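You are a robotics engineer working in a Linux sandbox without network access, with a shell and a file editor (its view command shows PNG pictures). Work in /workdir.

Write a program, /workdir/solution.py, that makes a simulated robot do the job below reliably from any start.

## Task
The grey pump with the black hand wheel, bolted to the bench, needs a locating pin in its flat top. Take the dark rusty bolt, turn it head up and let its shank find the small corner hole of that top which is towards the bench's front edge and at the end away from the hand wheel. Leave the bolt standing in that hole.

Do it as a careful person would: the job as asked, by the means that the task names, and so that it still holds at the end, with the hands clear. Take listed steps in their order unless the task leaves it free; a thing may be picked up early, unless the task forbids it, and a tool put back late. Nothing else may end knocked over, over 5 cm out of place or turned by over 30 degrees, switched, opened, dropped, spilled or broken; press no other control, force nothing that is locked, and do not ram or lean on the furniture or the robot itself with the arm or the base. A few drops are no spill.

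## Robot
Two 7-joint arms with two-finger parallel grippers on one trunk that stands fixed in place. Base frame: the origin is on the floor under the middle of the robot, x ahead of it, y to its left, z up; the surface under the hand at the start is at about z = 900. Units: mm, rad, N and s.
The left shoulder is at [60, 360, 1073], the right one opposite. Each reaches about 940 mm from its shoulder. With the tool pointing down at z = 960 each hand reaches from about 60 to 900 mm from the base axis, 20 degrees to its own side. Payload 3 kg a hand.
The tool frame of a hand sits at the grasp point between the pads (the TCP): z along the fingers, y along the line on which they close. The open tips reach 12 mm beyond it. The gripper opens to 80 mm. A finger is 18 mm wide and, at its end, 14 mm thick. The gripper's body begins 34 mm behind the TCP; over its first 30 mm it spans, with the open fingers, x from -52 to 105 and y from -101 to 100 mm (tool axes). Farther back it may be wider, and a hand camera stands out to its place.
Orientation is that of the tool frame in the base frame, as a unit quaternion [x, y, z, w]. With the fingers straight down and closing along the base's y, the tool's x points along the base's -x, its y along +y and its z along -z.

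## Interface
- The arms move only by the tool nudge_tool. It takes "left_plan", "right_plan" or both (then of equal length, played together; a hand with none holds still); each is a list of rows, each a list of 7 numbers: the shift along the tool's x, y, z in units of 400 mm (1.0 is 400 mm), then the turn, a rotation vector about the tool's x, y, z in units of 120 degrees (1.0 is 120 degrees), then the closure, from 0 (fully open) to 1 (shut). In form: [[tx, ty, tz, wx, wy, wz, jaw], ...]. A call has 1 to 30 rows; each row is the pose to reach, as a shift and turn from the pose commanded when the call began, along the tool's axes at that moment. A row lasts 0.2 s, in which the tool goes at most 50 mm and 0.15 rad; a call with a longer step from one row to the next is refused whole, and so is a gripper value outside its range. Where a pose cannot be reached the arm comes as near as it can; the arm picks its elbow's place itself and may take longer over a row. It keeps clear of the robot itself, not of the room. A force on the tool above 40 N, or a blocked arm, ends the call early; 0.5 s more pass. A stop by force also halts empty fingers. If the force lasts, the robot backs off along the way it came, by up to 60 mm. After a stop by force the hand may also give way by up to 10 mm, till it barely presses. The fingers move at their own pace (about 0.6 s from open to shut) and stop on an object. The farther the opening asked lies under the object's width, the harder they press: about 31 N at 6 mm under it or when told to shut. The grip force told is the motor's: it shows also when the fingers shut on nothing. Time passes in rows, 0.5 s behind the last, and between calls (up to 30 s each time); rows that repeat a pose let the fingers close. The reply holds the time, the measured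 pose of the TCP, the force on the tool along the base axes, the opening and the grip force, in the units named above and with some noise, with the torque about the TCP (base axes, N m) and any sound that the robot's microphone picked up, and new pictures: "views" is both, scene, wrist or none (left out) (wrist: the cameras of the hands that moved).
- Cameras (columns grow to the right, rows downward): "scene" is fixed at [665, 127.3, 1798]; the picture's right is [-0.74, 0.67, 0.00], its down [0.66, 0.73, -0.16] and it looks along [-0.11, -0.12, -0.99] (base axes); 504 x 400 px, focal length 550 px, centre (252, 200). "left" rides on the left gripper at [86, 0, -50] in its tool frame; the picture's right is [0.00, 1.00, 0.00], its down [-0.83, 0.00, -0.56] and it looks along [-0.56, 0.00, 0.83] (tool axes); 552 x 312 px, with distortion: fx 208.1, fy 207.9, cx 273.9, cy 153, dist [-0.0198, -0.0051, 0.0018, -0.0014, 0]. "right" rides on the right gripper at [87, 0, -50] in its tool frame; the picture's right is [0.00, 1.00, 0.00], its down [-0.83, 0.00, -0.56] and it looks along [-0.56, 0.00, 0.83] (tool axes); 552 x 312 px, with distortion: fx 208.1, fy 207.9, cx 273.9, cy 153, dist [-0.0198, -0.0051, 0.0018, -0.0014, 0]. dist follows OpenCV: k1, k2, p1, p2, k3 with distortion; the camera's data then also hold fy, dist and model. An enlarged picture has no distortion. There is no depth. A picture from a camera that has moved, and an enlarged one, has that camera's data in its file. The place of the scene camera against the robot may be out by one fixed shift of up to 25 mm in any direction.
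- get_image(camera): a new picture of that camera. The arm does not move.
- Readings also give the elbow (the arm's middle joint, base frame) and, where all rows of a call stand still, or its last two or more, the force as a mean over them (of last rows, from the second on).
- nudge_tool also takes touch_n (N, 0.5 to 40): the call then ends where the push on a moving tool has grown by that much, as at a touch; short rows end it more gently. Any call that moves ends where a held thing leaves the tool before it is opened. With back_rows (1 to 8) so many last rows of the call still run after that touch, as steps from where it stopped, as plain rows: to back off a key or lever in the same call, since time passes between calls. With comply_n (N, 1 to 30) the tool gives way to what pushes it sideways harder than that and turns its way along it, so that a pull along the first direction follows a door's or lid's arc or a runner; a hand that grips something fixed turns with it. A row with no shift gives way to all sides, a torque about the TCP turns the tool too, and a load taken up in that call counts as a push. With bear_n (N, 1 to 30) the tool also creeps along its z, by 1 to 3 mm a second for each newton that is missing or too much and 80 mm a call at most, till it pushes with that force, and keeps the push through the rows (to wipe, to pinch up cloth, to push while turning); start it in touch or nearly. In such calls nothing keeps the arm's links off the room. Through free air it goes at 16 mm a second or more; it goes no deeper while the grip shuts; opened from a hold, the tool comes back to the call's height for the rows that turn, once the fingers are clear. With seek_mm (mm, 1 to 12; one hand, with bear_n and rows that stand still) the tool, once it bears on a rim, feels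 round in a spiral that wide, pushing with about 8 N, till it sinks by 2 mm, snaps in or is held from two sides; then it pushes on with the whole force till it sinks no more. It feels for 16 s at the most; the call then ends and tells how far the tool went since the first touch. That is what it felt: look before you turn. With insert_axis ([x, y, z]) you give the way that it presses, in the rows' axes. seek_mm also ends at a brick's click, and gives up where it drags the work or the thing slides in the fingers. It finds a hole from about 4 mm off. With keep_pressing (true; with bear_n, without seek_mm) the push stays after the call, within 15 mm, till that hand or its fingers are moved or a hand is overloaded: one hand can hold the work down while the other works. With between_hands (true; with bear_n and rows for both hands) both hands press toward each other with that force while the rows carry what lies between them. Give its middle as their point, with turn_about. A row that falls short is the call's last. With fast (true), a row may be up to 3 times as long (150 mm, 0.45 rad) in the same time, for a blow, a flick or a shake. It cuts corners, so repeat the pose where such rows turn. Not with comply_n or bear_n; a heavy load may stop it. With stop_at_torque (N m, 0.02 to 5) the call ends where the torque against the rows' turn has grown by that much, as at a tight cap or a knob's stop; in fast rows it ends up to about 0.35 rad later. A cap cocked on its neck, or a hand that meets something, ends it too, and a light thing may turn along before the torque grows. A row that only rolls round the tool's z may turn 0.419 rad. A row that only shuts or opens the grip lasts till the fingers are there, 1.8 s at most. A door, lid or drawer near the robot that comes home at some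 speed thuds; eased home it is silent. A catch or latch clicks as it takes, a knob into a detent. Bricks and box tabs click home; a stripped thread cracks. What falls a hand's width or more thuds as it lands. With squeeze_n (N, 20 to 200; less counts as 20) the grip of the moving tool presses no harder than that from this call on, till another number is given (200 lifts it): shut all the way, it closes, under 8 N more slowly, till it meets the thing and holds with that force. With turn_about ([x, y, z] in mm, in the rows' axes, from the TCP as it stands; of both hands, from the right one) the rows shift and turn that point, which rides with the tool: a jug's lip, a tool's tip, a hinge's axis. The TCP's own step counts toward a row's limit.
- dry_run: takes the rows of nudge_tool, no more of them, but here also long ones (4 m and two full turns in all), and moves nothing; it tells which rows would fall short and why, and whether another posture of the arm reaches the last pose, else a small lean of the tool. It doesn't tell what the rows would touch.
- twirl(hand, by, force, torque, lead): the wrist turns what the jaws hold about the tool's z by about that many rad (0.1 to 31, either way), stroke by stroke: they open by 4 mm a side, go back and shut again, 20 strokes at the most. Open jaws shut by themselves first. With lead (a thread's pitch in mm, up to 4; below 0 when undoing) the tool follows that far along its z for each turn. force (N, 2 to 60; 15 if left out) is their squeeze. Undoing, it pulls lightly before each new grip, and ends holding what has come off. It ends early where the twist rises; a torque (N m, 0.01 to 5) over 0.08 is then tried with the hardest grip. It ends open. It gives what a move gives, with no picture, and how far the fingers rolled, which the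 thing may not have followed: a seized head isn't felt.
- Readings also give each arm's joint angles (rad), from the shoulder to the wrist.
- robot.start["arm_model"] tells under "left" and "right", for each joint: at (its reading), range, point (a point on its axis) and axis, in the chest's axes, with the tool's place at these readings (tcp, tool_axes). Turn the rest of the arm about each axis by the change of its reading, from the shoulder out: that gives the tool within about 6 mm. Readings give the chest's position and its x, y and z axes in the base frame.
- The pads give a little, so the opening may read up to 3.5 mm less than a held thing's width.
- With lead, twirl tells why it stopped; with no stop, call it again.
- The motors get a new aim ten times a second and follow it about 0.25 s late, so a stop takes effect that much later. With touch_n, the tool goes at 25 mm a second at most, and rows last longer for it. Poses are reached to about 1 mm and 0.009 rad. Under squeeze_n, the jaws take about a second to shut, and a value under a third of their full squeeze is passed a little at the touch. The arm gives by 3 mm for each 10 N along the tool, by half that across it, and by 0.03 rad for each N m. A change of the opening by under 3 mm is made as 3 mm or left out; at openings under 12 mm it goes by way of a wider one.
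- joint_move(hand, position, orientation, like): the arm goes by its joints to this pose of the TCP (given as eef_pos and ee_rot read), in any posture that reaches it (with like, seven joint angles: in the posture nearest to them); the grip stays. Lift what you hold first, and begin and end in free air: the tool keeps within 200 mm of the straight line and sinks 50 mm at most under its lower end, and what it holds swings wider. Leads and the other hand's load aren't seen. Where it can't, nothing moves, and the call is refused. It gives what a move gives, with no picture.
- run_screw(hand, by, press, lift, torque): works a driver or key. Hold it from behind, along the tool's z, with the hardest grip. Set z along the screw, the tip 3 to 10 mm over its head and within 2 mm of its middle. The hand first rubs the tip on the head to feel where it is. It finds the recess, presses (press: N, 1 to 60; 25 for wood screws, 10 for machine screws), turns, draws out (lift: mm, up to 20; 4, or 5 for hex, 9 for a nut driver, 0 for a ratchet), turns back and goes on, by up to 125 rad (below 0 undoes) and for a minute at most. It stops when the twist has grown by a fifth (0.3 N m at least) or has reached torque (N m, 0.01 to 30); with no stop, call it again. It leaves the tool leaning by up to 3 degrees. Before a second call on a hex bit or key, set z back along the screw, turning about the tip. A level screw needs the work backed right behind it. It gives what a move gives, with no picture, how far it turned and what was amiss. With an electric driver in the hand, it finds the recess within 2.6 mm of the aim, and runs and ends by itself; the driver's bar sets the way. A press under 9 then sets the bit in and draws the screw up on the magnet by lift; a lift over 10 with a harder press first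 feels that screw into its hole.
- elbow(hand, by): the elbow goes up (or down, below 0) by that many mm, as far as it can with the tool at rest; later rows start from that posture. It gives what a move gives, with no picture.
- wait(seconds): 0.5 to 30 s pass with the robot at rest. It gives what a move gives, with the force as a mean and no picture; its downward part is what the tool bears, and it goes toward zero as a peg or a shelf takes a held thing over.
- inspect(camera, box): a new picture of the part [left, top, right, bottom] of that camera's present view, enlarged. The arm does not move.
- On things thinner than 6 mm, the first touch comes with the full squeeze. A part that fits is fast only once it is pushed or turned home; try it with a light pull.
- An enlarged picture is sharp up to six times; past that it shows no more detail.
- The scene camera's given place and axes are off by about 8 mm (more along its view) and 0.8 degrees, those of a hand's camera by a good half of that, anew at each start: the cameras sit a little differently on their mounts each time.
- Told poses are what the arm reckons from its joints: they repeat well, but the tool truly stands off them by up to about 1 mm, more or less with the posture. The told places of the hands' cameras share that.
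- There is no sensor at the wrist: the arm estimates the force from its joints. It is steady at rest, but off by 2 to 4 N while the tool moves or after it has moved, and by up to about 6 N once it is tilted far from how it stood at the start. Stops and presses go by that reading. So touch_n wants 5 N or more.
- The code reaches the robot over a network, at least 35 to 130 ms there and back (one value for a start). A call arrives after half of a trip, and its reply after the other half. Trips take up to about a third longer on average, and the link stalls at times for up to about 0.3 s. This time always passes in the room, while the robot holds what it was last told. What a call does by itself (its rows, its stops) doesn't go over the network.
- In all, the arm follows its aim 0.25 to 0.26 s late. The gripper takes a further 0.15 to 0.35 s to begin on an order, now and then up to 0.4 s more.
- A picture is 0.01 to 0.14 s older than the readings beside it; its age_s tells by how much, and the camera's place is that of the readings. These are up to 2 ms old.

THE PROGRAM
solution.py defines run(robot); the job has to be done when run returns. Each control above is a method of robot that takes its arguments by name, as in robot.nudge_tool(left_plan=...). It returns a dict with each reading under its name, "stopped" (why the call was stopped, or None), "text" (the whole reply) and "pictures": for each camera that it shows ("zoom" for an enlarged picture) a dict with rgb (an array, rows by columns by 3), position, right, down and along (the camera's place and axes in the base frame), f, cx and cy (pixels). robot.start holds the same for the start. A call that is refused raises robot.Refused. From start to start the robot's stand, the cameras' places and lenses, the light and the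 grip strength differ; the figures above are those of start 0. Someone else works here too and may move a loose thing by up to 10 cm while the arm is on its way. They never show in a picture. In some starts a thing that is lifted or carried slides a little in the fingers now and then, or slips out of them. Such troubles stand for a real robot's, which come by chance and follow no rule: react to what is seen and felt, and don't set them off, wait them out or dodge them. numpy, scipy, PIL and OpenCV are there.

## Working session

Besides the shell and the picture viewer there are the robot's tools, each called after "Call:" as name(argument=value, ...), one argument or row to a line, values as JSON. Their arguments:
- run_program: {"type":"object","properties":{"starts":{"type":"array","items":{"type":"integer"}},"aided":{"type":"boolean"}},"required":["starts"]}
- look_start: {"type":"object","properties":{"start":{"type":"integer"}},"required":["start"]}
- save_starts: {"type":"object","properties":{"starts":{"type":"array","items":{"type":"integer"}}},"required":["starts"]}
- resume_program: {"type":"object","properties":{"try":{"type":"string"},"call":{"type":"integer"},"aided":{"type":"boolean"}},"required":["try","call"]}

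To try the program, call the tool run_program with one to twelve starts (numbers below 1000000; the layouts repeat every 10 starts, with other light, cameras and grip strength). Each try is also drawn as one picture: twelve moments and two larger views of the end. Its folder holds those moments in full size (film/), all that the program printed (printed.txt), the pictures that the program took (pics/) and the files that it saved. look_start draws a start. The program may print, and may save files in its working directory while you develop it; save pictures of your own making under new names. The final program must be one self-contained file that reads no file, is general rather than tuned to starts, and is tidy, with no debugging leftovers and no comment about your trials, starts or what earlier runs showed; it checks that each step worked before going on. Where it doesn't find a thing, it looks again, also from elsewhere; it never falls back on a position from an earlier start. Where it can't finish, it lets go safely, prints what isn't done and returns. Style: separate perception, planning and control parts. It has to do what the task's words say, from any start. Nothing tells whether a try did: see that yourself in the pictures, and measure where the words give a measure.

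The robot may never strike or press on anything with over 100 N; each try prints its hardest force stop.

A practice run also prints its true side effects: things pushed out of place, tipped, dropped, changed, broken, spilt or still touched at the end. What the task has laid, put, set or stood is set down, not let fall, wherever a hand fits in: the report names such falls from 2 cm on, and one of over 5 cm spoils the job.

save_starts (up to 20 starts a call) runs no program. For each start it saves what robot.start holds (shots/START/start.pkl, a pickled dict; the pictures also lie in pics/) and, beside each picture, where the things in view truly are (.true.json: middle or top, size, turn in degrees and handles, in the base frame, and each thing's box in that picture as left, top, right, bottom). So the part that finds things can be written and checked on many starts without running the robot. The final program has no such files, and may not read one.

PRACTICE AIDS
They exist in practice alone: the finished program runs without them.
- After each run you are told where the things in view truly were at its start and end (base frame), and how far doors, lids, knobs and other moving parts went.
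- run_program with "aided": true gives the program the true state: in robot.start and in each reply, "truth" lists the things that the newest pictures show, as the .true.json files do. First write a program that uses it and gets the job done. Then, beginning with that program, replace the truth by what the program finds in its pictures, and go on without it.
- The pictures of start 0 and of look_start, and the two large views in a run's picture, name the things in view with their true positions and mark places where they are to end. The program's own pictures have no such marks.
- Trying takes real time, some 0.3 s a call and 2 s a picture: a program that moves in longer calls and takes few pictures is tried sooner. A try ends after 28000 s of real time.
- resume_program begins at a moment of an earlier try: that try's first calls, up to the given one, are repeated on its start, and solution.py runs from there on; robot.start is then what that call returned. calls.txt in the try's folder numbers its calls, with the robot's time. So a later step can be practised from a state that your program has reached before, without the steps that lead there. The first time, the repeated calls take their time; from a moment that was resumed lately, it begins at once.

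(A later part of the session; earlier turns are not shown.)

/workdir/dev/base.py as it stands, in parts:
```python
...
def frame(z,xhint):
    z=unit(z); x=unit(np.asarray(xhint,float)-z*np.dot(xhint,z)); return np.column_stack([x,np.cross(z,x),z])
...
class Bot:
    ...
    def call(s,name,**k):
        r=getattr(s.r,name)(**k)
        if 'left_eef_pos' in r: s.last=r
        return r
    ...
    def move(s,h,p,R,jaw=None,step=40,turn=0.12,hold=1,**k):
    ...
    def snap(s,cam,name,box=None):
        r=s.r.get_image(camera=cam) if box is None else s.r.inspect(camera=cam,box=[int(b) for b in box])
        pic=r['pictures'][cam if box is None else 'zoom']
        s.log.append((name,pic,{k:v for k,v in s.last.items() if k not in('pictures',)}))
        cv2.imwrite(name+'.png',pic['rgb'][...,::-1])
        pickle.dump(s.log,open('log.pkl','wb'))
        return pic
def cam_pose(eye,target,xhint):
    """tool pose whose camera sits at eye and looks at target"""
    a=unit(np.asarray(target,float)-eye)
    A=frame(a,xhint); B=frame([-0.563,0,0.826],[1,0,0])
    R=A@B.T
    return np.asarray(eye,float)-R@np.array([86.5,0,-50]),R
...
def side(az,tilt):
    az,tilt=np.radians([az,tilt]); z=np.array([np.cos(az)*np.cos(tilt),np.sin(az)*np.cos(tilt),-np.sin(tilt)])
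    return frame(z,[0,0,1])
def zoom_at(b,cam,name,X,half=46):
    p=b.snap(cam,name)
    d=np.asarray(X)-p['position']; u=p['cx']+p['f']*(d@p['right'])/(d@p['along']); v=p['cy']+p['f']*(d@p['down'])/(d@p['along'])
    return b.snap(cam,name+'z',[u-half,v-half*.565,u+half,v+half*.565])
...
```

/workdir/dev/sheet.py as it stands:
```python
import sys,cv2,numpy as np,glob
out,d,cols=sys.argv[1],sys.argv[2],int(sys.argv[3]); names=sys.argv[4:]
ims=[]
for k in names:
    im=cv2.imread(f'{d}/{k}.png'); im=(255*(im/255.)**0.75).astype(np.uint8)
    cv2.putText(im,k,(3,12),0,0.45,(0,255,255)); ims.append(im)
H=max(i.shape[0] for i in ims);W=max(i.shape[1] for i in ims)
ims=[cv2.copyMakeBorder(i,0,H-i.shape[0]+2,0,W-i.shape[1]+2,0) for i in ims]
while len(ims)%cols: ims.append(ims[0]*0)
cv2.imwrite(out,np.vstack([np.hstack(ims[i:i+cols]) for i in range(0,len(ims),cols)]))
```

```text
truly, at the start (base frame, mm): rusty bolt middle [766.0, -115.0, 904.0], turned -97.0 degrees; front right bolt hole top [768.0, 106.0, 970.0], turned -90.0 degrees; water seal middle [680.0, -281.0, 902.0], turned 10.0 degrees; scuffed brass spacer middle [702.0, -249.0, 904.0], turned -70.0 degrees; water seal middle [699.0, -292.0, 902.0], turned -50.0 degrees; oil seal middle [720.0, -223.0, 902.0], turned -90.0 degrees; clean brass spacer middle [728.0, -277.0, 904.0], turned -12.0 degrees; oil seal middle [735.0, -242.0, 902.0], turned -60.0 degrees; water seal middle [725.0, -303.0, 902.0], turned -90.0 degrees; oil seal middle [743.0, -218.0, 902.0], turned -82.0 degrees; clean brass spacer middle [753.0, -287.0, 904.0], turned -11.0 degrees; large o-ring middle [669.0, -136.0, 901.0], turned 20.0 degrees; torn carton flap middle [764.0, -176.0, 907.0], turned to -0.0 degrees (shut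 0.0, open 120.0); large o-ring middle [677.0, -113.0, 902.0], turned -70.0 degrees; large o-ring middle [686.0, -115.0, 901.0], turned 0.0 degrees; back-up washer middle [721.0, -133.0, 901.0], turned -90.0 degrees
truly, at the end (base frame, mm): rusty bolt middle [768.0, 106.0, 990.0], turned 166.0 degrees; front right bolt hole top [768.0, 106.0, 970.0], turned -90.0 degrees; worn oil seal middle [790.0, 130.0, 984.0], turned 10.0 degrees; right pump plunger middle [790.0, 130.0, 984.0], slid to -3.5 (shut -4.0, open 4.0); middle pump plunger middle [790.0, 160.0, 991.0], slid to 3.5 (shut -4.0, open 4.0); worn oil seal middle [790.0, 160.0, 984.0], turned -40.0 degrees; hex key middle [680.0, 35.0, 902.0], turned -10.0 degrees; left pump plunger middle [790.0, 190.0, 987.0], slid to -0.0 (shut -4.0, open 4.0); worn oil seal middle [790.0, 190.0, 984.0], turned -90.0 degrees; small o-ring middle [736.0, -75.0, 902.0], turned 0.0 degrees; pump hand wheel middle [790.0, 246.0, 948.0], turned to 0.0 degrees (shut 0.0, open 360.0); large o-ring middle [686.0, -115.0, 901.0], turned 0.0 degrees; large o-ring middle [677.0, -113.0, 902.0], turned -70.0 degrees; back-up washer middle [735.0, -132.0, 902.0], turned -56.0 degrees; back-up washer middle [729.0, -134.0, 902.0], turned -73.0 degrees; back-up washer middle [721.0, -133.0, 901.0], turned -90.0 degrees
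truly, parts that move: torn carton flap turns from 0 (shut) to 120 (open) degrees: -0 at the start, -0 to -0 on the way, -0 at the end; left pump plunger slides from -4 (shut) to 4 (open) mm: -0 at the start, -0 to -0 on the way, -0 at the end; middle pump plunger slides from -4 (shut) to 4 (open) mm: 3.5 at the start, 3.5 to 3.5 on the way, 3.5 at the end; right pump plunger slides from -4 (shut) to 4 (open) mm: -3.5 at the start, -3.5 to -3.5 on the way, -3.5 at the end; pump hand wheel turns from 0 (shut) to 360 (open) degrees: 0 at the start, 0 to 0 on the way, 0 at the end
 to [ 762.6 -114.   962.2] err [ 0.1  0.5 -0.1] [-0.0024 -0.0059 -0.0041] stop None F [-0.1, -0.6, 2.5] w 4.8 q [0.251, 0.733, 0.124, 1.271, -0.093, 1.138, 0.499]
BOLT [{'centre': [766.0, -114.0, 954.0], 'tilt': 87, 'yaw': -97.0}] t 15.3
right to [ 762.6 -114.  1030. ] err [ 0.  -0.6 -0.1] [-0.0007  0.0015  0.0051] stop None F [-3.3, -0.5, -0.7] w 4.8 q [-0.328, 0.757, 0.553, 1.553, 1.33, 1.161, 0.939]
BOLT [{'centre': [763.0, -106.0, 1026.0], 'tilt': 1, 'yaw': 166.0}] t 19.5
right to [ 767.2   97.2 1022.2] err [-0.63  1.1  -0.28] [ 0.004   0.0009 -0.0042] stop None F [-1.0, -1.1, -0.8] w 4.8 q [0.044, 0.976, 0.602, 1.223, 1.351, 0.864, 1.004]
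left to [ 638.   133.6 1085.1] err [-0.53 -0.53 -0.38] [ 0.0008 -0.0006 -0.0015] stop None F [0.0, -0.1, 0.7] w 80.0 q [0.215, 0.045, 0.169, 2.098, -0.119, 0.632, 0.258]
right to [ 767.2   97.2 1022.2] err [ 0.07  0.1  -0.48] [ 0.004   0.0009 -0.0042] stop None F [-1.0, -1.7, -0.8] w 4.8 q [0.042, 0.977, 0.6, 1.222, 1.351, 0.866, 1.004]
BOLT [{'centre': [768.0, 105.0, 1018.0], 'tilt': 1, 'yaw': 166.0}] t 24.6
right to [ 767.2   97.2 1011.2] err [ 0.17 -0.2   1.12] [-0.0057 -0.0014  0.0041] stop None F [-1.2, -1.9, 0.1] w 4.8 q [0.042, 0.988, 0.602, 1.225, 1.36, 0.857, 0.993]
right to [ 767.2   97.2 1011.2] err [-0.03 -0.1  -0.38] [ 0.0023 -0.0014  0.0038] stop None F [-1.6, -2.7, 0.8] w 4.8 q [0.044, 0.993, 0.599, 1.218, 1.349, 0.867, 1.0]
BOLT [{'centre': [768.0, 105.0, 1007.0], 'tilt': 1, 'yaw': 166.0}] t 26.8
right to [767.2  97.2 992.2] err [ 0.07 -0.1  13.62] [ 0.0033 -0.0025  0.0047] stop stopped in row 10 (right hand): the force on the tool changed by as much as was asked; the commanded pose now lies on the row's line, as far along as the tool got F [-0.5, -2.4, 0.9] w 4.8 q [0.045, 1.002, 0.599, 1.216, 1.351, 0.867, 0.993]
BOLT [{'centre': [768.0, 105.0, 1002.0], 'tilt': 1, 'yaw': 166.0}] t 29.5
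SEEK stopped in row 5 (right hand): it sank and bears again, or is held from two sides; the commanded pose is now the measured one [767.4, 98.3, 993.9] ['the right tool went since the first touch: [0.3, 1.2, -12.0]']
right to [767.4  98.3 993.9] err [0.  0.  0.1] [ 0.0001 -0.0021  0.0019] stop None F [-1.8, -1.3, 0.5] w 15.6 q [0.045, 1.025, 0.604, 1.208, 1.358, 0.864, 0.962]
right to [ 763.8   58.5 1006.5] err [-0.14 -0.24  0.01] [ 0.0001 -0.0021  0.0019] stop None F [-1.1, -1.3, -0.3] w 15.6 q [-0.045, 0.941, 0.613, 1.332, 1.374, 0.904, 0.935]
BOLT [{'centre': [768.0, 106.0, 990.0], 'tilt': 0, 'yaw': 166.0}] t 36.7

start 12: the program ran to its end; ended at 45 s after 36 calls; force stops 0; side effects: none; picture: runs/005_start12/film.png
truly, at the start (base frame, mm): rusty bolt middle [716.0, -115.0, 904.0], turned -97.0 degrees; front right bolt hole top [718.0, 106.0, 970.0], turned -90.0 degrees; valve plug middle [660.0, 370.0, 951.0], turned -90.0 degrees; left pump plunger middle [740.0, 190.0, 987.0], slid to -0.0 (shut -4.0, open 4.0); worn oil seal middle [740.0, 190.0, 984.0], turned -90.0 degrees; valve plug middle [660.0, 400.0, 951.0], turned -90.0 degrees; middle pump plunger middle [740.0, 160.0, 991.0], slid to 3.5 (shut -4.0, open 4.0); worn oil seal middle [740.0, 160.0, 984.0], turned -40.0 degrees; valve plug middle [660.0, 430.0, 951.0], turned -90.0 degrees; pump hand wheel middle [740.0, 246.0, 948.0], turned to 0.0 degrees (shut 0.0, open 360.0); worn oil seal middle [740.0, 130.0, 984.0], turned 10.0 degrees; right pump plunger middle [740.0, 130.0, 984.0], slid to -3.5 (shut -4.0, open 4.0); brass pump head middle [660.0, 400.0, 924.0], turned -90.0 degrees; water seal middle [630.0, -281.0, 902.0], turned 10.0 degrees; scuffed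 brass spacer middle [651.0, -250.0, 904.0], turned -70.0 degrees; water seal middle [649.0, -292.0, 902.0], turned -50.0 degrees
truly, at the end (base frame, mm): rusty bolt middle [722.0, 98.0, 1002.0], turned 169.0 degrees; front right bolt hole top [718.0, 106.0, 970.0], turned -90.0 degrees; worn oil seal middle [740.0, 130.0, 984.0], turned 10.0 degrees; right pump plunger middle [740.0, 130.0, 984.0], slid to -3.5 (shut -4.0, open 4.0); middle pump plunger middle [740.0, 160.0, 991.0], slid to 3.5 (shut -4.0, open 4.0); worn oil seal middle [740.0, 160.0, 984.0], turned -40.0 degrees; hex key middle [630.0, 35.0, 902.0], turned -10.0 degrees; left pump plunger middle [740.0, 190.0, 987.0], slid to -0.0 (shut -4.0, open 4.0); worn oil seal middle [740.0, 190.0, 984.0], turned -90.0 degrees; small o-ring middle [700.0, -76.0, 901.0], turned -30.0 degrees; small o-ring middle [686.0, -75.0, 902.0], turned 0.0 degrees; small o-ring middle [685.0, -84.0, 901.0], turned -90.0 degrees; pump hand wheel middle [740.0, 246.0, 948.0], turned to 0.0 degrees (shut 0.0, open 360.0); back-up washer middle [685.0, -132.0, 902.0], turned -56.0 degrees; large o-ring middle [636.0, -115.0, 901.0], turned 0.0 degrees; large o-ring middle [627.0, -113.0, 902.0], turned -70.0 degrees
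truly, parts that move: left pump plunger slides from -4 (shut) to 4 (open) mm: -0 at the start, -0 to -0 on the way, -0 at the end; middle pump plunger slides from -4 (shut) to 4 (open) mm: 3.5 at the start, 3.5 to 3.5 on the way, 3.5 at the end; pump hand wheel turns from 0 (shut) to 360 (open) degrees: 0 at the start, 0 to 0 on the way, 0 at the end; right pump plunger slides from -4 (shut) to 4 (open) mm: -3.5 at the start, -3.5 to -3.5 on the way, -3.5 at the end; torn carton flap turns from 0 (shut) to 120 (open) degrees: -0 at the start, -0 to -0 on the way, -0 at the end
  913.6] err [ 0.   0.  -0.4] [-0.0001 -0.002  -0.0041] stop None F [-1.1, -0.8, 0.7] w 4.8 q [0.248, 0.625, 0.136, 1.587, -0.101, 0.935, 0.536]
right to [ 712.4 -114.3  963.2] err [ 0.5 -0.1  0.2] [ 0.0025  0.0079 -0.0041] stop None F [-0.9, -0.7, -0.4] w 4.8 q [0.244, 0.569, 0.143, 1.543, -0.087, 1.044, 0.527]
BOLT [{'centre': [717.0, -115.0, 954.0], 'tilt': 86, 'yaw': -97.0}] t 14.9
right to [ 712.4 -114.3 1030. ] err [0.3 0.4 0.2] [ 0.002  -0.0011 -0.0042] stop None F [-1.3, -0.7, 1.9] w 4.8 q [-0.309, 0.592, 0.483, 1.772, 1.45, 1.206, 0.833]
BOLT [{'centre': [713.0, -107.0, 1025.0], 'tilt': 1, 'yaw': 167.0}] t 19.1
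right to [ 717.2   97.2 1022.2] err [ 0.27 -0.1   1.02] [-0.0039  0.0009 -0.0039] stop None F [-1.3, -1.4, 1.6] w 4.8 q [0.026, 0.806, 0.569, 1.48, 1.541, 0.869, 0.855]
left to [ 588.   133.6 1085.1] err [-0.53  0.07  0.12] [ 0.0037  0.0055 -0.0003] stop None F [-0.2, 0.7, -0.3] w 80.0 q [0.206, -0.089, 0.208, 2.255, -0.093, 0.614, 0.272]
right to [ 717.2   97.2 1022.2] err [ 0.27 -0.2  -0.18] [-0.0027  0.0075  0.0054] stop None F [-1.0, -0.3, 1.1] w 4.8 q [0.024, 0.812, 0.571, 1.478, 1.545, 0.874, 0.859]
BOLT [{'centre': [718.0, 104.0, 1016.0], 'tilt': 0, 'yaw': 167.0}] t 24.2
right to [ 717.2   97.2 1011.2] err [-0.13  0.8   0.02] [-0.0027 -0.0024  0.003 ] stop None F [-2.0, -0.1, 2.9] w 4.8 q [0.03, 0.826, 0.567, 1.475, 1.541, 0.869, 0.846]
right to [ 717.2   97.2 1011.2] err [-0.03 -0.1   0.02] [ 0.006  -0.0011 -0.0043] stop None F [-1.1, -1.0, 2.4] w 4.8 q [0.028, 0.827, 0.565, 1.471, 1.532, 0.88, 0.845]
BOLT [{'centre': [718.0, 104.0, 1005.0], 'tilt': 1, 'yaw': 167.0}] t 26.3
right to [717.2  97.2 992.2] err [ 0.07 -0.2  15.82] [ 0.005  -0.0021 -0.0053] stop stopped in row 8 (right hand): the force on the tool changed by as much as was asked; the commanded pose now lies on the row's line, as far along as the tool got F [-0.2, -0.9, 4.1] w 4.8 q [0.028, 0.833, 0.564, 1.471, 1.532, 0.88, 0.841]
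BOLT [{'centre': [718.0, 104.0, 1002.0], 'tilt': 1, 'yaw': 167.0}] t 28.4
SEEK None [721.3, 87.7, 1006.2] ['the right tool went since the first touch: [4.1, -9.1, -1.9]']
right to [ 721.3   87.7 1006.2] err [ 0.  -0.1  0.1] [0. 0. 0.] stop None F [-1.6, -0.8, 2.2] w 15.8 q [0.014, 0.843, 0.56, 1.461, 1.504, 0.911, 0.853]
right to [ 718.7   47.9 1018.8] err [-0.86 -0.77 -4.43] [0. 0. 0.] stop None F [-1.2, 0.2, 2.4] w 15.8 q [-0.065, 0.771, 0.559, 1.559, 1.506, 0.967, 0.841]
BOLT [{'centre': [722.0, 98.0, 1002.0], 'tilt': 0, 'yaw': 169.0}] t 45.2
```

```bash
cd /workdir; cat > dev/multi.py <<'EOF'
import sys,cv2,numpy as np,glob,re,os
out,pat,cols,scale=sys.argv[1],sys.argv[2],int(sys.argv[3]),float(sys.argv[4])
fs=sorted(glob.glob(pat),key=lambda f:[int(x) for x in re.findall(r'\d+',f)])
if len(sys.argv)>5: fs=fs[:int(sys.argv[5])]
ims=[]
for f in fs:
    im=cv2.imread(f); im=(255*(im/255.)**0.75).astype(np.uint8); im=cv2.resize(im,None,fx=scale,fy=scale,interpolation=cv2.INTER_AREA)
    cv2.putText(im,f.split('/')[1]+' '+os.path.basename(f)[:-4],(3,12),0,0.4,(0,255,255)); ims.append(im)
H=max(i.shape[0] for i in ims);W=max(i.shape[1] for i in ims)
ims=[cv2.copyMakeBorder(i,0,H-i.shape[0]+2,0,W-i.shape[1]+2,0) for i in ims]
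while len(ims)%cols: ims.append(ims[0]*0)
cv2.imwrite(out,np.vstack([np.hstack(ims[i:i+cols]) for i in range(0,len(ims),cols)]))
EOF
python3 dev/multi.py dev/t1.png 'runs/005_*/cal.png' 3 1 6; python3 dev/multi.py dev/t2.png 'runs/005_*/l5.png' 4 0.7;  python3 dev/multi.py dev/t3.png 'runs/005_*/r16.png' 4 0.7
```

```text
(no output)
```

View /workdir/dev/t1.png

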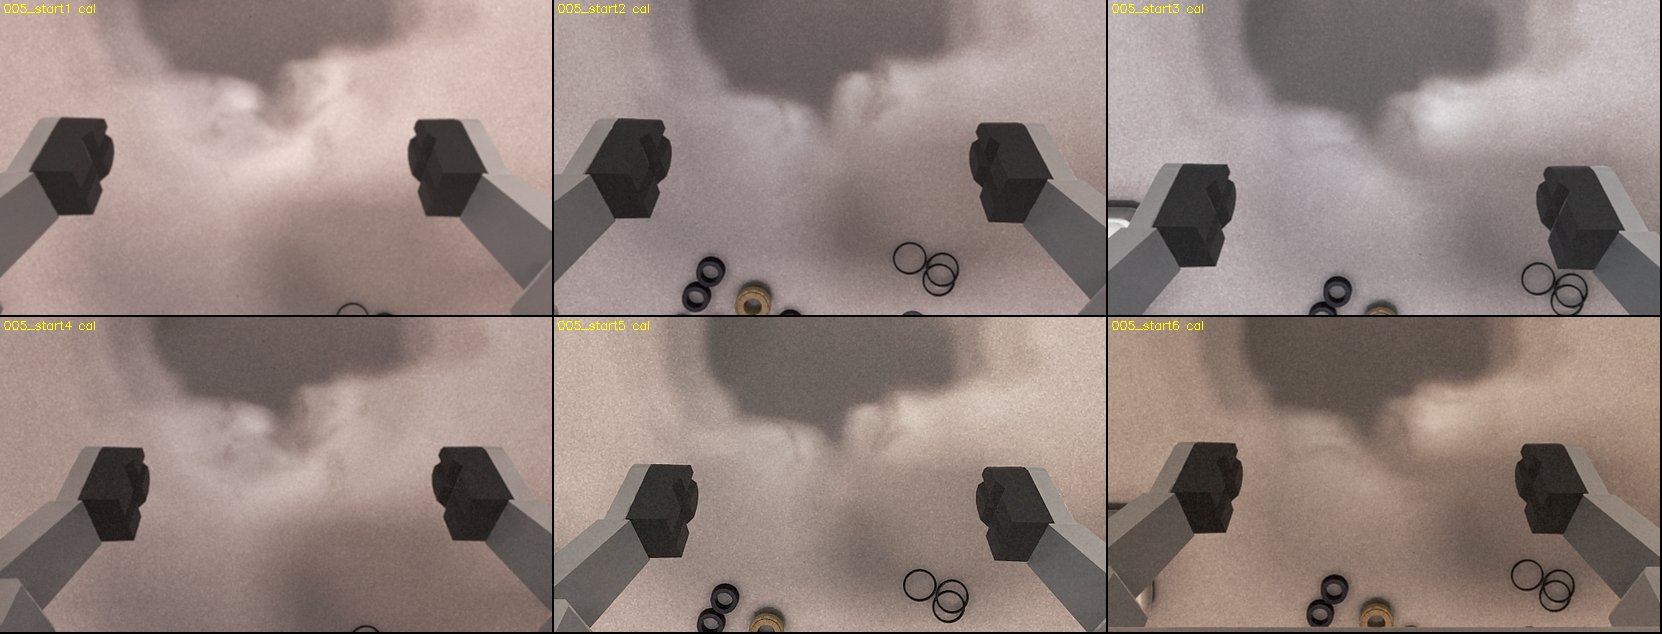

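View /workdir/dev/t2.png

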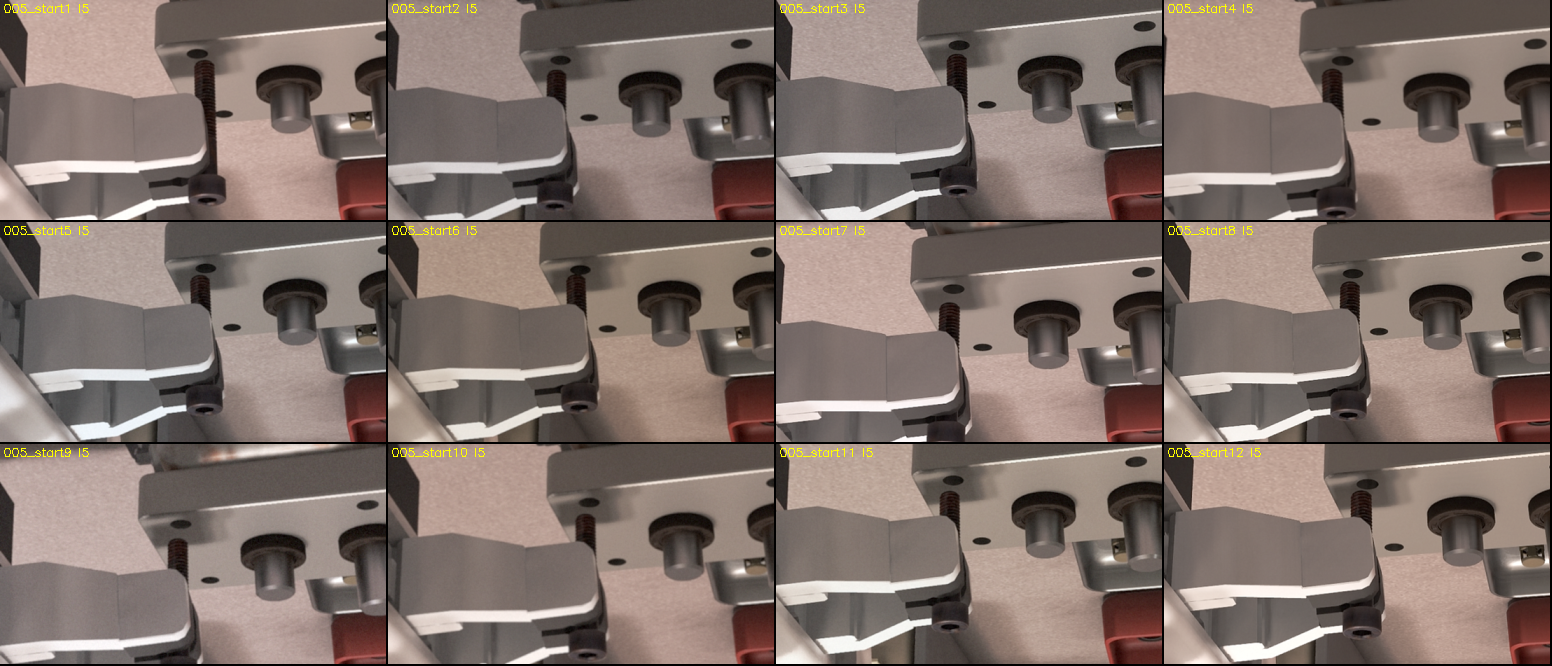

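View /workdir/dev/t3.png

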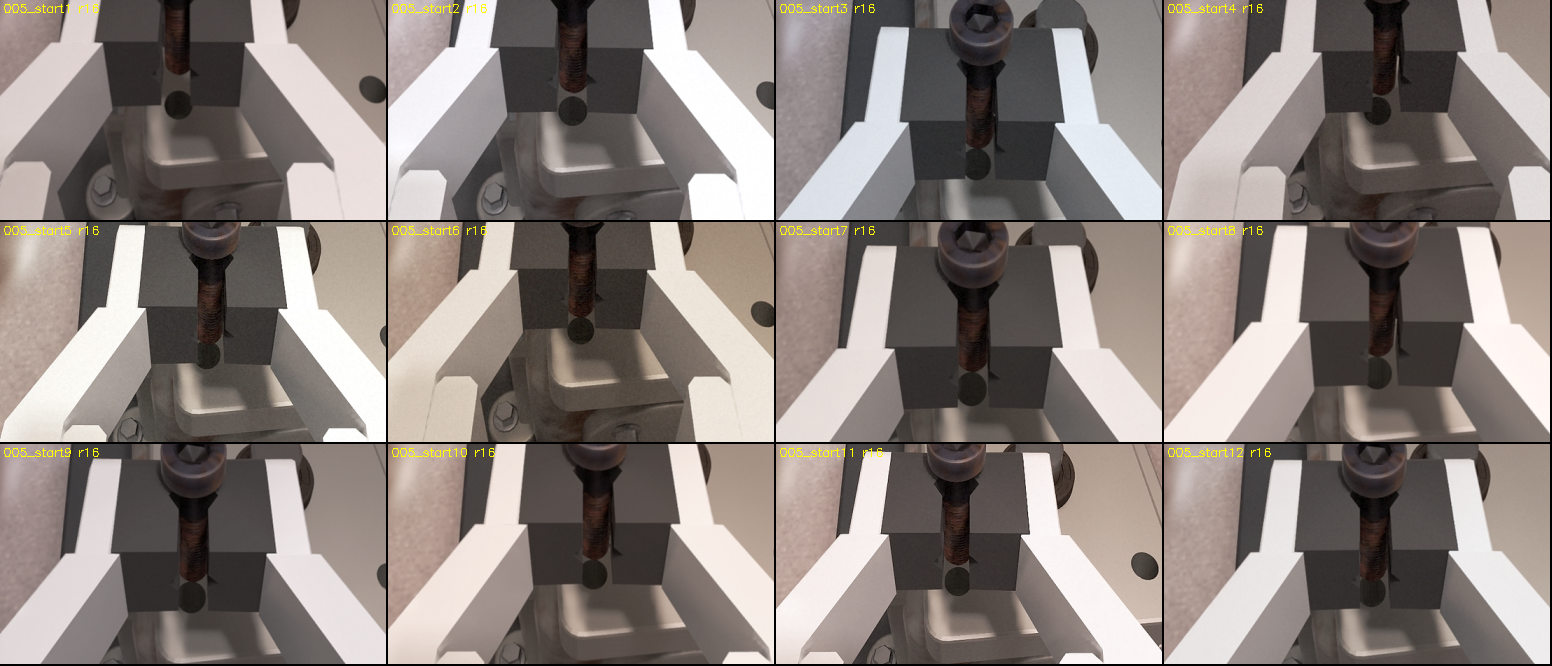

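```bash
cd /workdir; cat dev/base.py > solution.py; cat >> solution.py <<'EOF'
import builtins
print=lambda *a,**k: builtins.print(*a,**k,file=open('out.txt','a'))
def run(robot):
    b=Bot(robot)
    R=frame([-0.5,0,-0.866],[-1,0,0]); p=np.array([470,-200,1080.])
    b.move('right',p,R)
    b.snap('right','cal',[130,160,420,290])
    b.snap('right','padl',[125,195,225,265]); b.snap('right','padr',[325,195,425,265])
    for j,n in ((0.5,'c40'),(0.8,'c16'),(1,'c0')):
        b.move('right',p,R,jaw=j,hold=4); b.call('wait',seconds=.5)
        b.snap('right',n,[190,180,358,280] if j==.5 else [215,190,333,270])
    S=side(85,0); p=np.array([600,0,1020.])
    b.move('right',p,S,jaw=0.6)
    for i,(az,el) in enumerate([(175,20),(130,20),(110,50)]):
        az,el=np.radians([az,el]); v=np.array([np.cos(az)*np.cos(el),np.sin(az)*np.cos(el),np.sin(el)])
        q,Q=cam_pose(p+v*230,p+[0,0,-30],[0,0,-1])
        b.move('left',q,Q)
        zoom_at(b,'left','s%d'%i,p)
EOF
```

```text
(no output)
```

Call:
run_program(
  starts=[0],
)

```text
start 0: the program ran to its end; ended at 22 s after 23 calls; force stops 0; side effects: none; picture: runs/006_start0/film.png
truly, at the start (base frame, mm): rusty bolt middle [716.0, -65.0, 904.0], turned -97.0 degrees; front right bolt hole top [718.0, 156.0, 970.0], turned -90.0 degrees; left pump plunger middle [740.0, 240.0, 987.0], slid to -0.0 (shut -4.0, open 4.0); worn oil seal middle [740.0, 240.0, 984.0], turned -90.0 degrees; middle pump plunger middle [740.0, 210.0, 991.0], slid to 3.5 (shut -4.0, open 4.0); worn oil seal middle [740.0, 210.0, 984.0], turned -40.0 degrees; worn oil seal middle [740.0, 180.0, 984.0], turned 10.0 degrees; right pump plunger middle [740.0, 180.0, 984.0], slid to -3.5 (shut -4.0, open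 4.0); pump hand wheel middle [740.0, 296.0, 948.0], turned to 0.0 degrees (shut 0.0, open 360.0); valve plug middle [660.0, 420.0, 951.0], turned -90.0 degrees; valve plug middle [660.0, 450.0, 951.0], turned -90.0 degrees; valve plug middle [660.0, 480.0, 951.0], turned -90.0 degrees; brass pump head middle [660.0, 450.0, 924.0], turned -90.0 degrees; hex key middle [630.0, 85.0, 902.0], turned -10.0 degrees; scuffed brass spacer middle [651.0, -200.0, 904.0], turned -70.0 degrees; water seal middle [630.0, -231.0, 902.0], turned 10.0 degrees
truly, at the end (base frame, mm): rusty bolt middle [716.0, -65.0, 904.0], turned -97.0 degrees; front right bolt hole top [718.0, 156.0, 970.0], turned -90.0 degrees; large o-ring middle [627.0, -63.0, 902.0], turned -70.0 degrees; large o-ring middle [636.0, -65.0, 901.0], turned 0.0 degrees; hex key middle [630.0, 85.0, 902.0], turned -10.0 degrees; small o-ring middle [686.0, -25.0, 902.0], turned 0.0 degrees; large o-ring middle [619.0, -86.0, 901.0], turned 20.0 degrees; small o-ring middle [685.0, -34.0, 901.0], turned -90.0 degrees; small o-ring middle [700.0, -26.0, 901.0], turned -30.0 degrees; back-up washer middle [679.0, -84.0, 902.0], turned -73.0 degrees; back-up washer middle [685.0, -82.0, 902.0], turned -56.0 degrees; torn carton flap middle [714.0, -126.0, 907.0], turned to -0.0 degrees (shut 0.0, open 120.0); oil seal middle [670.0, -173.0, 902.0], turned -90.0 degrees; oil seal middle [693.0, -168.0, 902.0], turned -82.0 degrees; worn oil seal middle [740.0, 180.0, 984.0], turned 10.0 degrees; right pump plunger middle [740.0, 180.0, 984.0], slid to -3.5 (shut -4.0, open 4.0)
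truly, parts that move: left pump plunger slides from -4 (shut) to 4 (open) mm: -0 at the start, -0 to -0 on the way, -0 at the end; middle pump plunger slides from -4 (shut) to 4 (open) mm: 3.5 at the start, 3.5 to 3.5 on the way, 3.5 at the end; right pump plunger slides from -4 (shut) to 4 (open) mm: -3.5 at the start, -3.5 to -3.5 on the way, -3.5 at the end; pump hand wheel turns from 0 (shut) to 360 (open) degrees: 0 at the start, 0 to 0 on the way, 0 at the end; torn carton flap turns from 0 (shut) to 120 (open) degrees: -0 at the start, -0 to -0 on the way, -0 at the end
```

```bash
cd /workdir; python3 dev/sheet.py dev/t1.png runs/006_start0 3 padl padr c40 c16 c0 cal s0z s1z s2z; grep -o "w [0-9.]*" runs/006_start0/out.txt | xargs
```

```text
w 80.1 w 40.0 w 16.0 w 0.0 w 31.9 w 80.1 w 80.1 w 80.1
```

View /workdir/dev/t1.png

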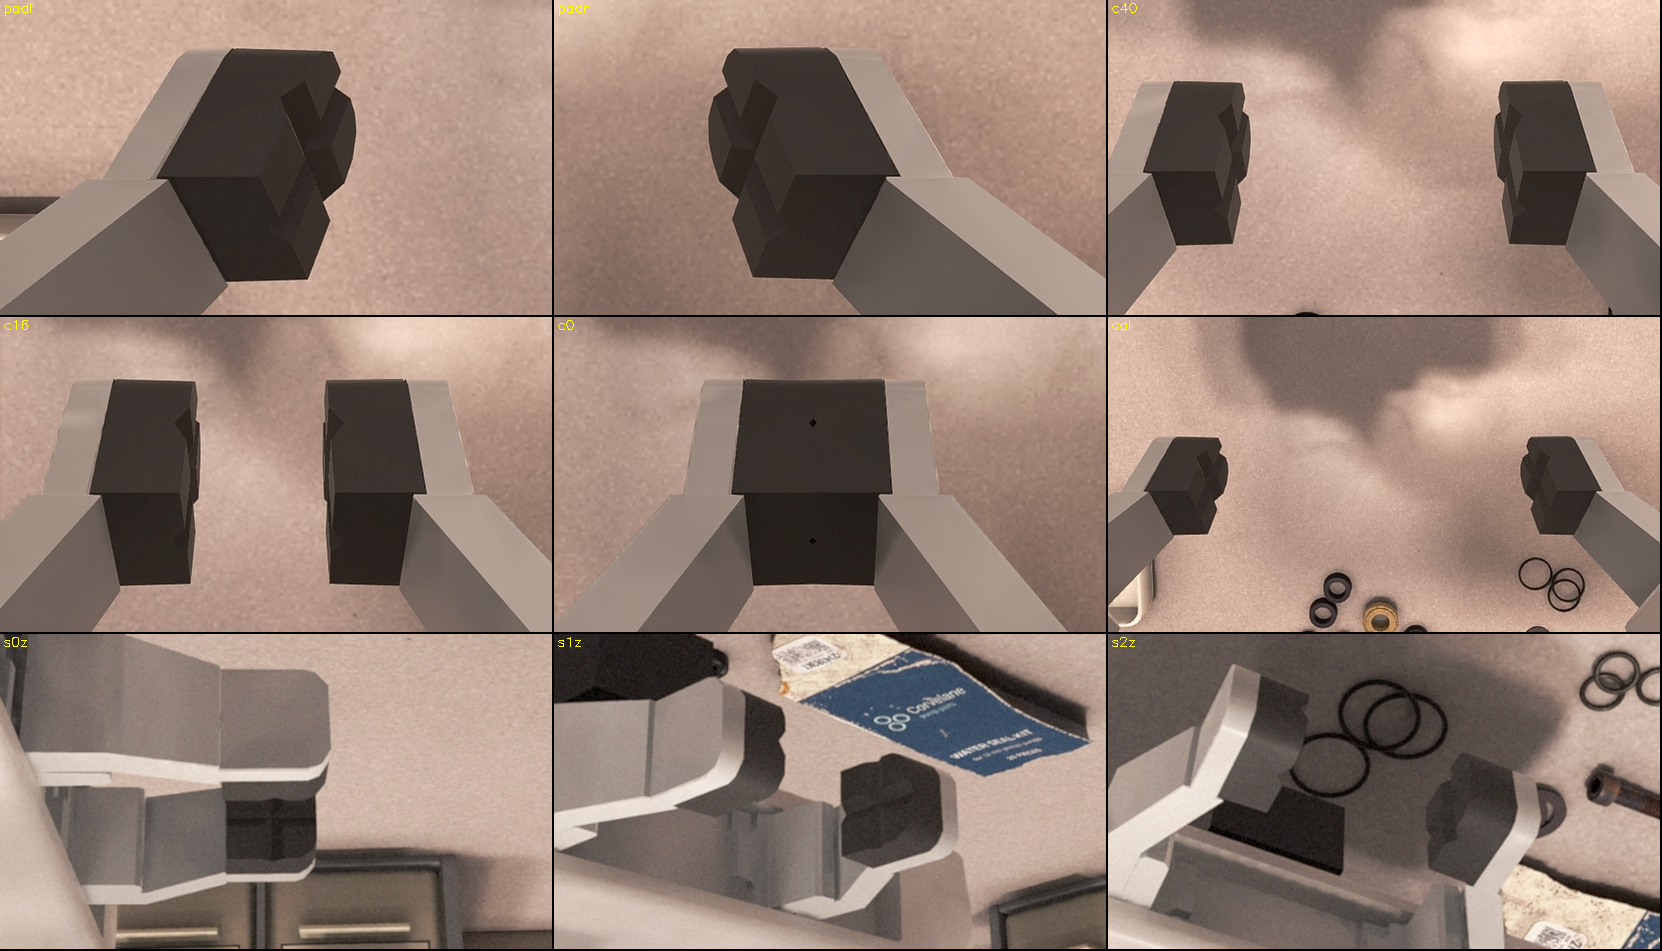

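```bash
cd /workdir; mkdir -p src; cat > src/p1_core.py <<'EOF'
# ------------------------------------------------------------------ geometry

UP = np.array([0.0, 0.0, 1.0])


def unit(v):
    v = np.asarray(v, float)
    return v / np.linalg.norm(v, axis=-1, keepdims=True)


def dot(a, b):
    return np.sum(a * b, axis=-1)


def turn(rotvec):
    return Rotation.from_rotvec(rotvec).as_matrix()


def angle_between(a, b):
    return float(np.arccos(np.clip(unit(a) @ unit(b), -1.0, 1.0)))


def heading(azimuth, elevation=0.0):
    """Unit vector of that compass direction and rise (rad)."""
    return np.array([np.cos(azimuth) * np.cos(elevation),
                     np.sin(azimuth) * np.cos(elevation), np.sin(elevation)])


def frame(z, x_hint):
    """Axes (as columns) with the given z, and x as near to the hint as can be."""
    z = unit(z)
    x = unit(np.asarray(x_hint, float) - z * (z @ x_hint))
    return np.column_stack([x, np.cross(z, x), z])


@dataclass
class Pose:
    """A place and its axes (columns); also serves as a rigid motion."""
    at: np.ndarray
    axes: np.ndarray

    def apply(self, points):
        return np.asarray(points, float) @ self.axes.T + self.at

    def inverse(self):
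        return Pose(-self.axes.T @ self.at, self.axes.T)

    def __matmul__(self, other):
        return Pose(self.apply(other.at), self.axes @ other.axes)

    def shifted(self, by):
        return Pose(self.at + by, self.axes)


IDENTITY = Pose(np.zeros(3), np.eye(3))


# ------------------------------------------------- perception: edge fitting

class View:
    """A picture, with the told camera pose set right by a mounting correction."""

    def __init__(self, picture, mount=IDENTITY):
        axes = np.column_stack([picture[k] for k in ("right", "down", "along")])
        self.camera = Pose(np.asarray(picture["position"], float), axes) @ mount
        self.focal = np.array([picture["f"], picture.get("fy", picture["f"])])
        self.centre = np.array([picture["cx"], picture["cy"]])
        self.dist = picture.get("dist")
        self.rgb = np.asarray(picture["rgb"], np.float32)
        self.grey = cv2.GaussianBlur(self.rgb.mean(axis=2), (0, 0), 0.7)

    def project(self, points):
        local = (points - self.camera.at) @ self.camera.axes
        xy = local[..., :2] / np.maximum(local[..., 2:], 1.0)
        if self.dist is not None:
            k1, k2, p1, p2 = self.dist[:4]
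            x, y = np.moveaxis(np.clip(xy, -1.8, 1.8), -1, 0)
            r2 = x * x + y * y
            gain = 1 + k1 * r2 + k2 * r2 * r2
            xy = np.stack([x * gain + 2 * p1 * x * y + p2 * (r2 + 2 * x * x),
                           y * gain + 2 * p2 * x * y + p1 * (r2 + 2 * y * y)], axis=-1)
        return xy * self.focal + self.centre

    def sample(self, points, image=None):
        """What is seen at a 2-D array of points; NaN outside the picture."""
        pixels = self.project(points).astype(np.float32)
        return cv2.remap(self.grey if image is None else image, pixels, None,
                         cv2.INTER_LINEAR, borderValue=(np.nan,) * 3)

    def pixel_size(self, point):
        return (point - self.camera.at) @ self.camera.axes[:, 2] / self.focal[0]


@dataclass
class Outline:
    """Points on the edge of something dark, with normals towards the lighter side."""
    points: np.ndarray
    normals: np.ndarray

    @staticmethod
    def seen_from(eye, points, tangents, outward):
        normals = unit(np.cross(tangents, points - eye))
        return Outline(points, normals * np.sign(dot(normals, outward))[:, None])

    @staticmethod
    def line(eye, start, end, outward, spacing=0.7):
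        count = max(2, int(np.linalg.norm(end - start) / spacing))
        return Outline.seen_from(eye, np.linspace(start, end, count), end - start, outward)

    @staticmethod
    def arc(eye, centre, u, v, angles, bulge=0.0):
        cos, sin = np.cos(angles)[:, None], np.sin(angles)[:, None]
        radial = cos * u + sin * v
        return Outline.seen_from(eye, centre + radial, cos * v - sin * u, unit(radial) + bulge)

    @staticmethod
    def joined(parts):
        return Outline(np.vstack([p.points for p in parts]),
                       np.vstack([p.normals for p in parts]))

    def moved(self, motion):
        return Outline(motion.apply(self.points), self.normals @ motion.axes.T)


class Freedom(NamedTuple):
    """One way an outline may move: a shift or a turn, how far, and the search step."""
    twist: np.ndarray
    span: float
    step: float

    @staticmethod
    def shift(direction, span, step=0.0):
        return Freedom(np.r_[direction, 0.0, 0.0, 0.0], span, step)

    @staticmethod
    def turn(axis, span, step=0.0):
        return Freedom(np.r_[0.0, 0.0, 0.0, axis], span, step)


def contrast(dark, light):
    return np.nan_to_num((light - dark) / (light + dark + 8.0))


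def twist_motion(twist, pivot):
    axes = turn(twist[3:])
    return Pose(pivot + twist[:3] - axes @ pivot, axes)


def coarse_search(view, outline, pivot, freedoms, gap):
    """The amounts of the freedoms at which the outline best parts dark from light."""
    grids = [np.linspace(-f.span, f.span, 2 * round(f.span / f.step) + 1) if f.step else [0.0]
             for f in freedoms]
    amounts = np.stack(np.meshgrid(*grids), axis=-1).reshape(-1, len(freedoms))
    twists = amounts @ np.array([f.twist for f in freedoms])
    scores = []
    for chunk in np.array_split(twists, len(twists) // 2000 + 1):
        turns = turn(chunk[:, 3:]).transpose(0, 2, 1)
        dark, light = (
            view.sample((outline.points + side * gap * outline.normals - pivot) @ turns
                        + pivot + chunk[:, None, :3]) for side in (-1, 1))
        scores.append(np.clip(contrast(dark, light), -0.1, 0.3).mean(axis=1))
    return amounts[np.argmax(np.concatenate(scores))]


def find_edges(view, outline, reach):
    """Offset along each normal to the steepest rise in brightness, and its contrast."""
    step = view.pixel_size(outline.points.mean(axis=0)) / 5
    inner, margin = int(reach / step) + 2, 15
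    offsets = np.arange(-inner - margin, inner + margin + 1) * step
    profiles = view.sample(outline.points[:, None] + offsets[:, None] * outline.normals[:, None])
    slopes = np.nan_to_num(gaussian_filter1d(profiles, 3.5, axis=1, order=1))
    best = np.argmax(slopes[:, margin:-margin], axis=1) + margin
    rows = np.arange(len(best))
    return offsets[best], contrast(profiles[rows, best - 11], profiles[rows, best + 11])


def align(view, outline, pivot, freedoms, gap=0.8):
    """Move an outline onto the picture's edges.

    Returns the motion and, for each point, whether an edge lies under it.
    """
    basis = np.array([f.twist for f in freedoms])
    spans = np.array([f.span for f in freedoms])
    amounts = coarse_search(view, outline, pivot, freedoms, gap)
    tolerance = max(0.25, 1.2 * view.pixel_size(pivot))
    for reach in (1.5 * gap, 1.2 * gap, gap, gap, gap):
        twist = amounts @ basis
        moved = outline.moved(twist_motion(twist, pivot))
        offsets, strength = find_edges(view, moved, reach)
        lever = np.cross(moved.points - pivot - twist[:3], moved.normals)
        slope = np.hstack([moved.normals, lever]) @ basis.T
        change = np.zeros(len(freedoms))
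        for _ in range(6):
            misfit = (offsets - slope @ change) / tolerance
            weights = np.clip(strength / 0.15, 0, 1) / (1 + misfit ** 2) ** 2 / tolerance ** 2
            normal = (slope.T * weights) @ slope + np.diag(4 / spans ** 2)
            change = np.linalg.solve(normal, slope.T @ (weights * offsets)
                                     - 4 * amounts / spans ** 2)
        amounts = amounts + change
    on_edge = (np.abs(offsets - slope @ change) < tolerance) & (strength > 0.05)
    return twist_motion(amounts @ basis, pivot), on_edge


EOF
cat > src/p0_head.py <<'EOF'
from dataclasses import dataclass
from typing import NamedTuple

import cv2
import numpy as np
from scipy.ndimage import gaussian_filter1d
from scipy.spatial.transform import Rotation

EOF
cat > dev/fitpad.py <<'EOF'
exec(open('src/p0_head.py').read()+open('src/p1_core.py').read())
import pickle,sys
from scipy.optimize import least_squares
np.set_printoptions(precision=2,suppress=True,linewidth=200)
L={e[0]:e for e in pickle.load(open('runs/006_start0/log.pkl','rb'))}
def tool(r,h='right'): return Pose(np.array(r[h+'_eef_pos']),Rotation.from_quat(r[h+'_ee_rot']).as_matrix())
def rays(v,T,uv):
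    d=np.r_[(np.array(uv)-v.centre)/v.focal,1]@v.camera.axes.T
    return T.inverse().apply(v.camera.at), unit(T.axes.T@d)
obs={'A':[('padl',(158,177),-1),('padr',(900-554,176),1),('c0',(732-554,492-317),-1),('c0',(891-554,492-317),1),('c16',(91,493-317),-1),('c16',(426,493-317),1)],
'D':[('padl',(259,177),-1),('padr',(795-554,175),1),('c16',(181,493-317),-1),('c16',(332,493-317),1)],
'B':[('padl',(226,281),-1),('padr',(836-554,279),1),('c0',(752-554,585-317),-1),('c0',(874-554,585-317),1)],
'B0':[('padl',(169,180),-1),('padr',(886-554,177),1),('c0',(744-554,495-317),-1),('c0',(883-554,495-317),1)],
'C':[('padl',(307,279),-1),('padr',(753-554,276),1),('c16',(190,583-317),-1),('c16',(331,583-317),1)],
'To':[('padl',(233,49),-1),('padr',(829-554,49),1),('c0',(743-554,380-317),-1),('c0',(884-554,380-317),1)],
'Ti':[('padl',(332,52),-1),('padr',(734-554,48),1),('c16',(195,381-317),-1),('c16',(328,380-317),1)],
'G':[('padl',(329,221),-1),('padr',(733-554,219),1)],
'H':[('padl',(356,130),-1),('padr',(709-554,128),1)],
'H2':[('padl',(344,182),-1),('padr',(719-554,180),1)],
'H3':[('padl',(351,98),-1),('padr',(713-554,96),1)],
}
for k,o in obs.items():
    def res(p):
        out=[]
        for n,uv,s in o:
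            v=View(L[n][1]); T=tool(L[n][2]); c,d=rays(v,T,uv); w=L[n][2]['right_grip_width']
            X=np.array([p[0],p[3]+s*(w/2+p[1]),p[2]]); out+=list(np.cross(X-c,d))
        return out+[0.02*(p[3]+1.3)]+([p[1]+1.3] if len(o)==2 else [])
    r=least_squares(res,[0,0,0,0]); print(k,r.x,np.abs(r.fun).max())
v=View(L['c0'][1]); T=tool(L['c0'][2]); print((T.inverse()@v.camera))
EOF
python3 dev/fitpad.py
```

```text
A [13.67  8.42 -0.26 -0.65] 0.5136779245589356
D [12.3  -0.21  0.74 -0.87] 0.13107923921173992
B [-2.46  6.8  -0.9  -0.6 ] 0.14698006980705003
B0 [13.74  6.98 -0.57 -0.53] 0.1502030122386131
C [-5.73  0.19  1.22 -0.72] 0.052144318881225615
To [13.19  8.22 14.84 -0.62] 0.18083619951886476
Ti [ 9.3   0.19 18.3  -0.59] 0.169981710378881
G [-2.37 -1.3   5.57 -0.6 ] 0.015457601222273354
H [-0.5  -1.3  15.44 -0.54] 0.023367477140162407
H2 [-2.49 -1.3  10.22 -0.61] 0.013862668571177
H3 [ 3.57 -1.3  16.61 -0.57] 0.036803104621476734
Pose(at=array([ 86.19,   1.  , -49.74]), axes=array([[ 0.  , -0.83, -0.56],
       [ 1.  , -0.  ,  0.  ],
       [-0.  , -0.56,  0.83]]))
```

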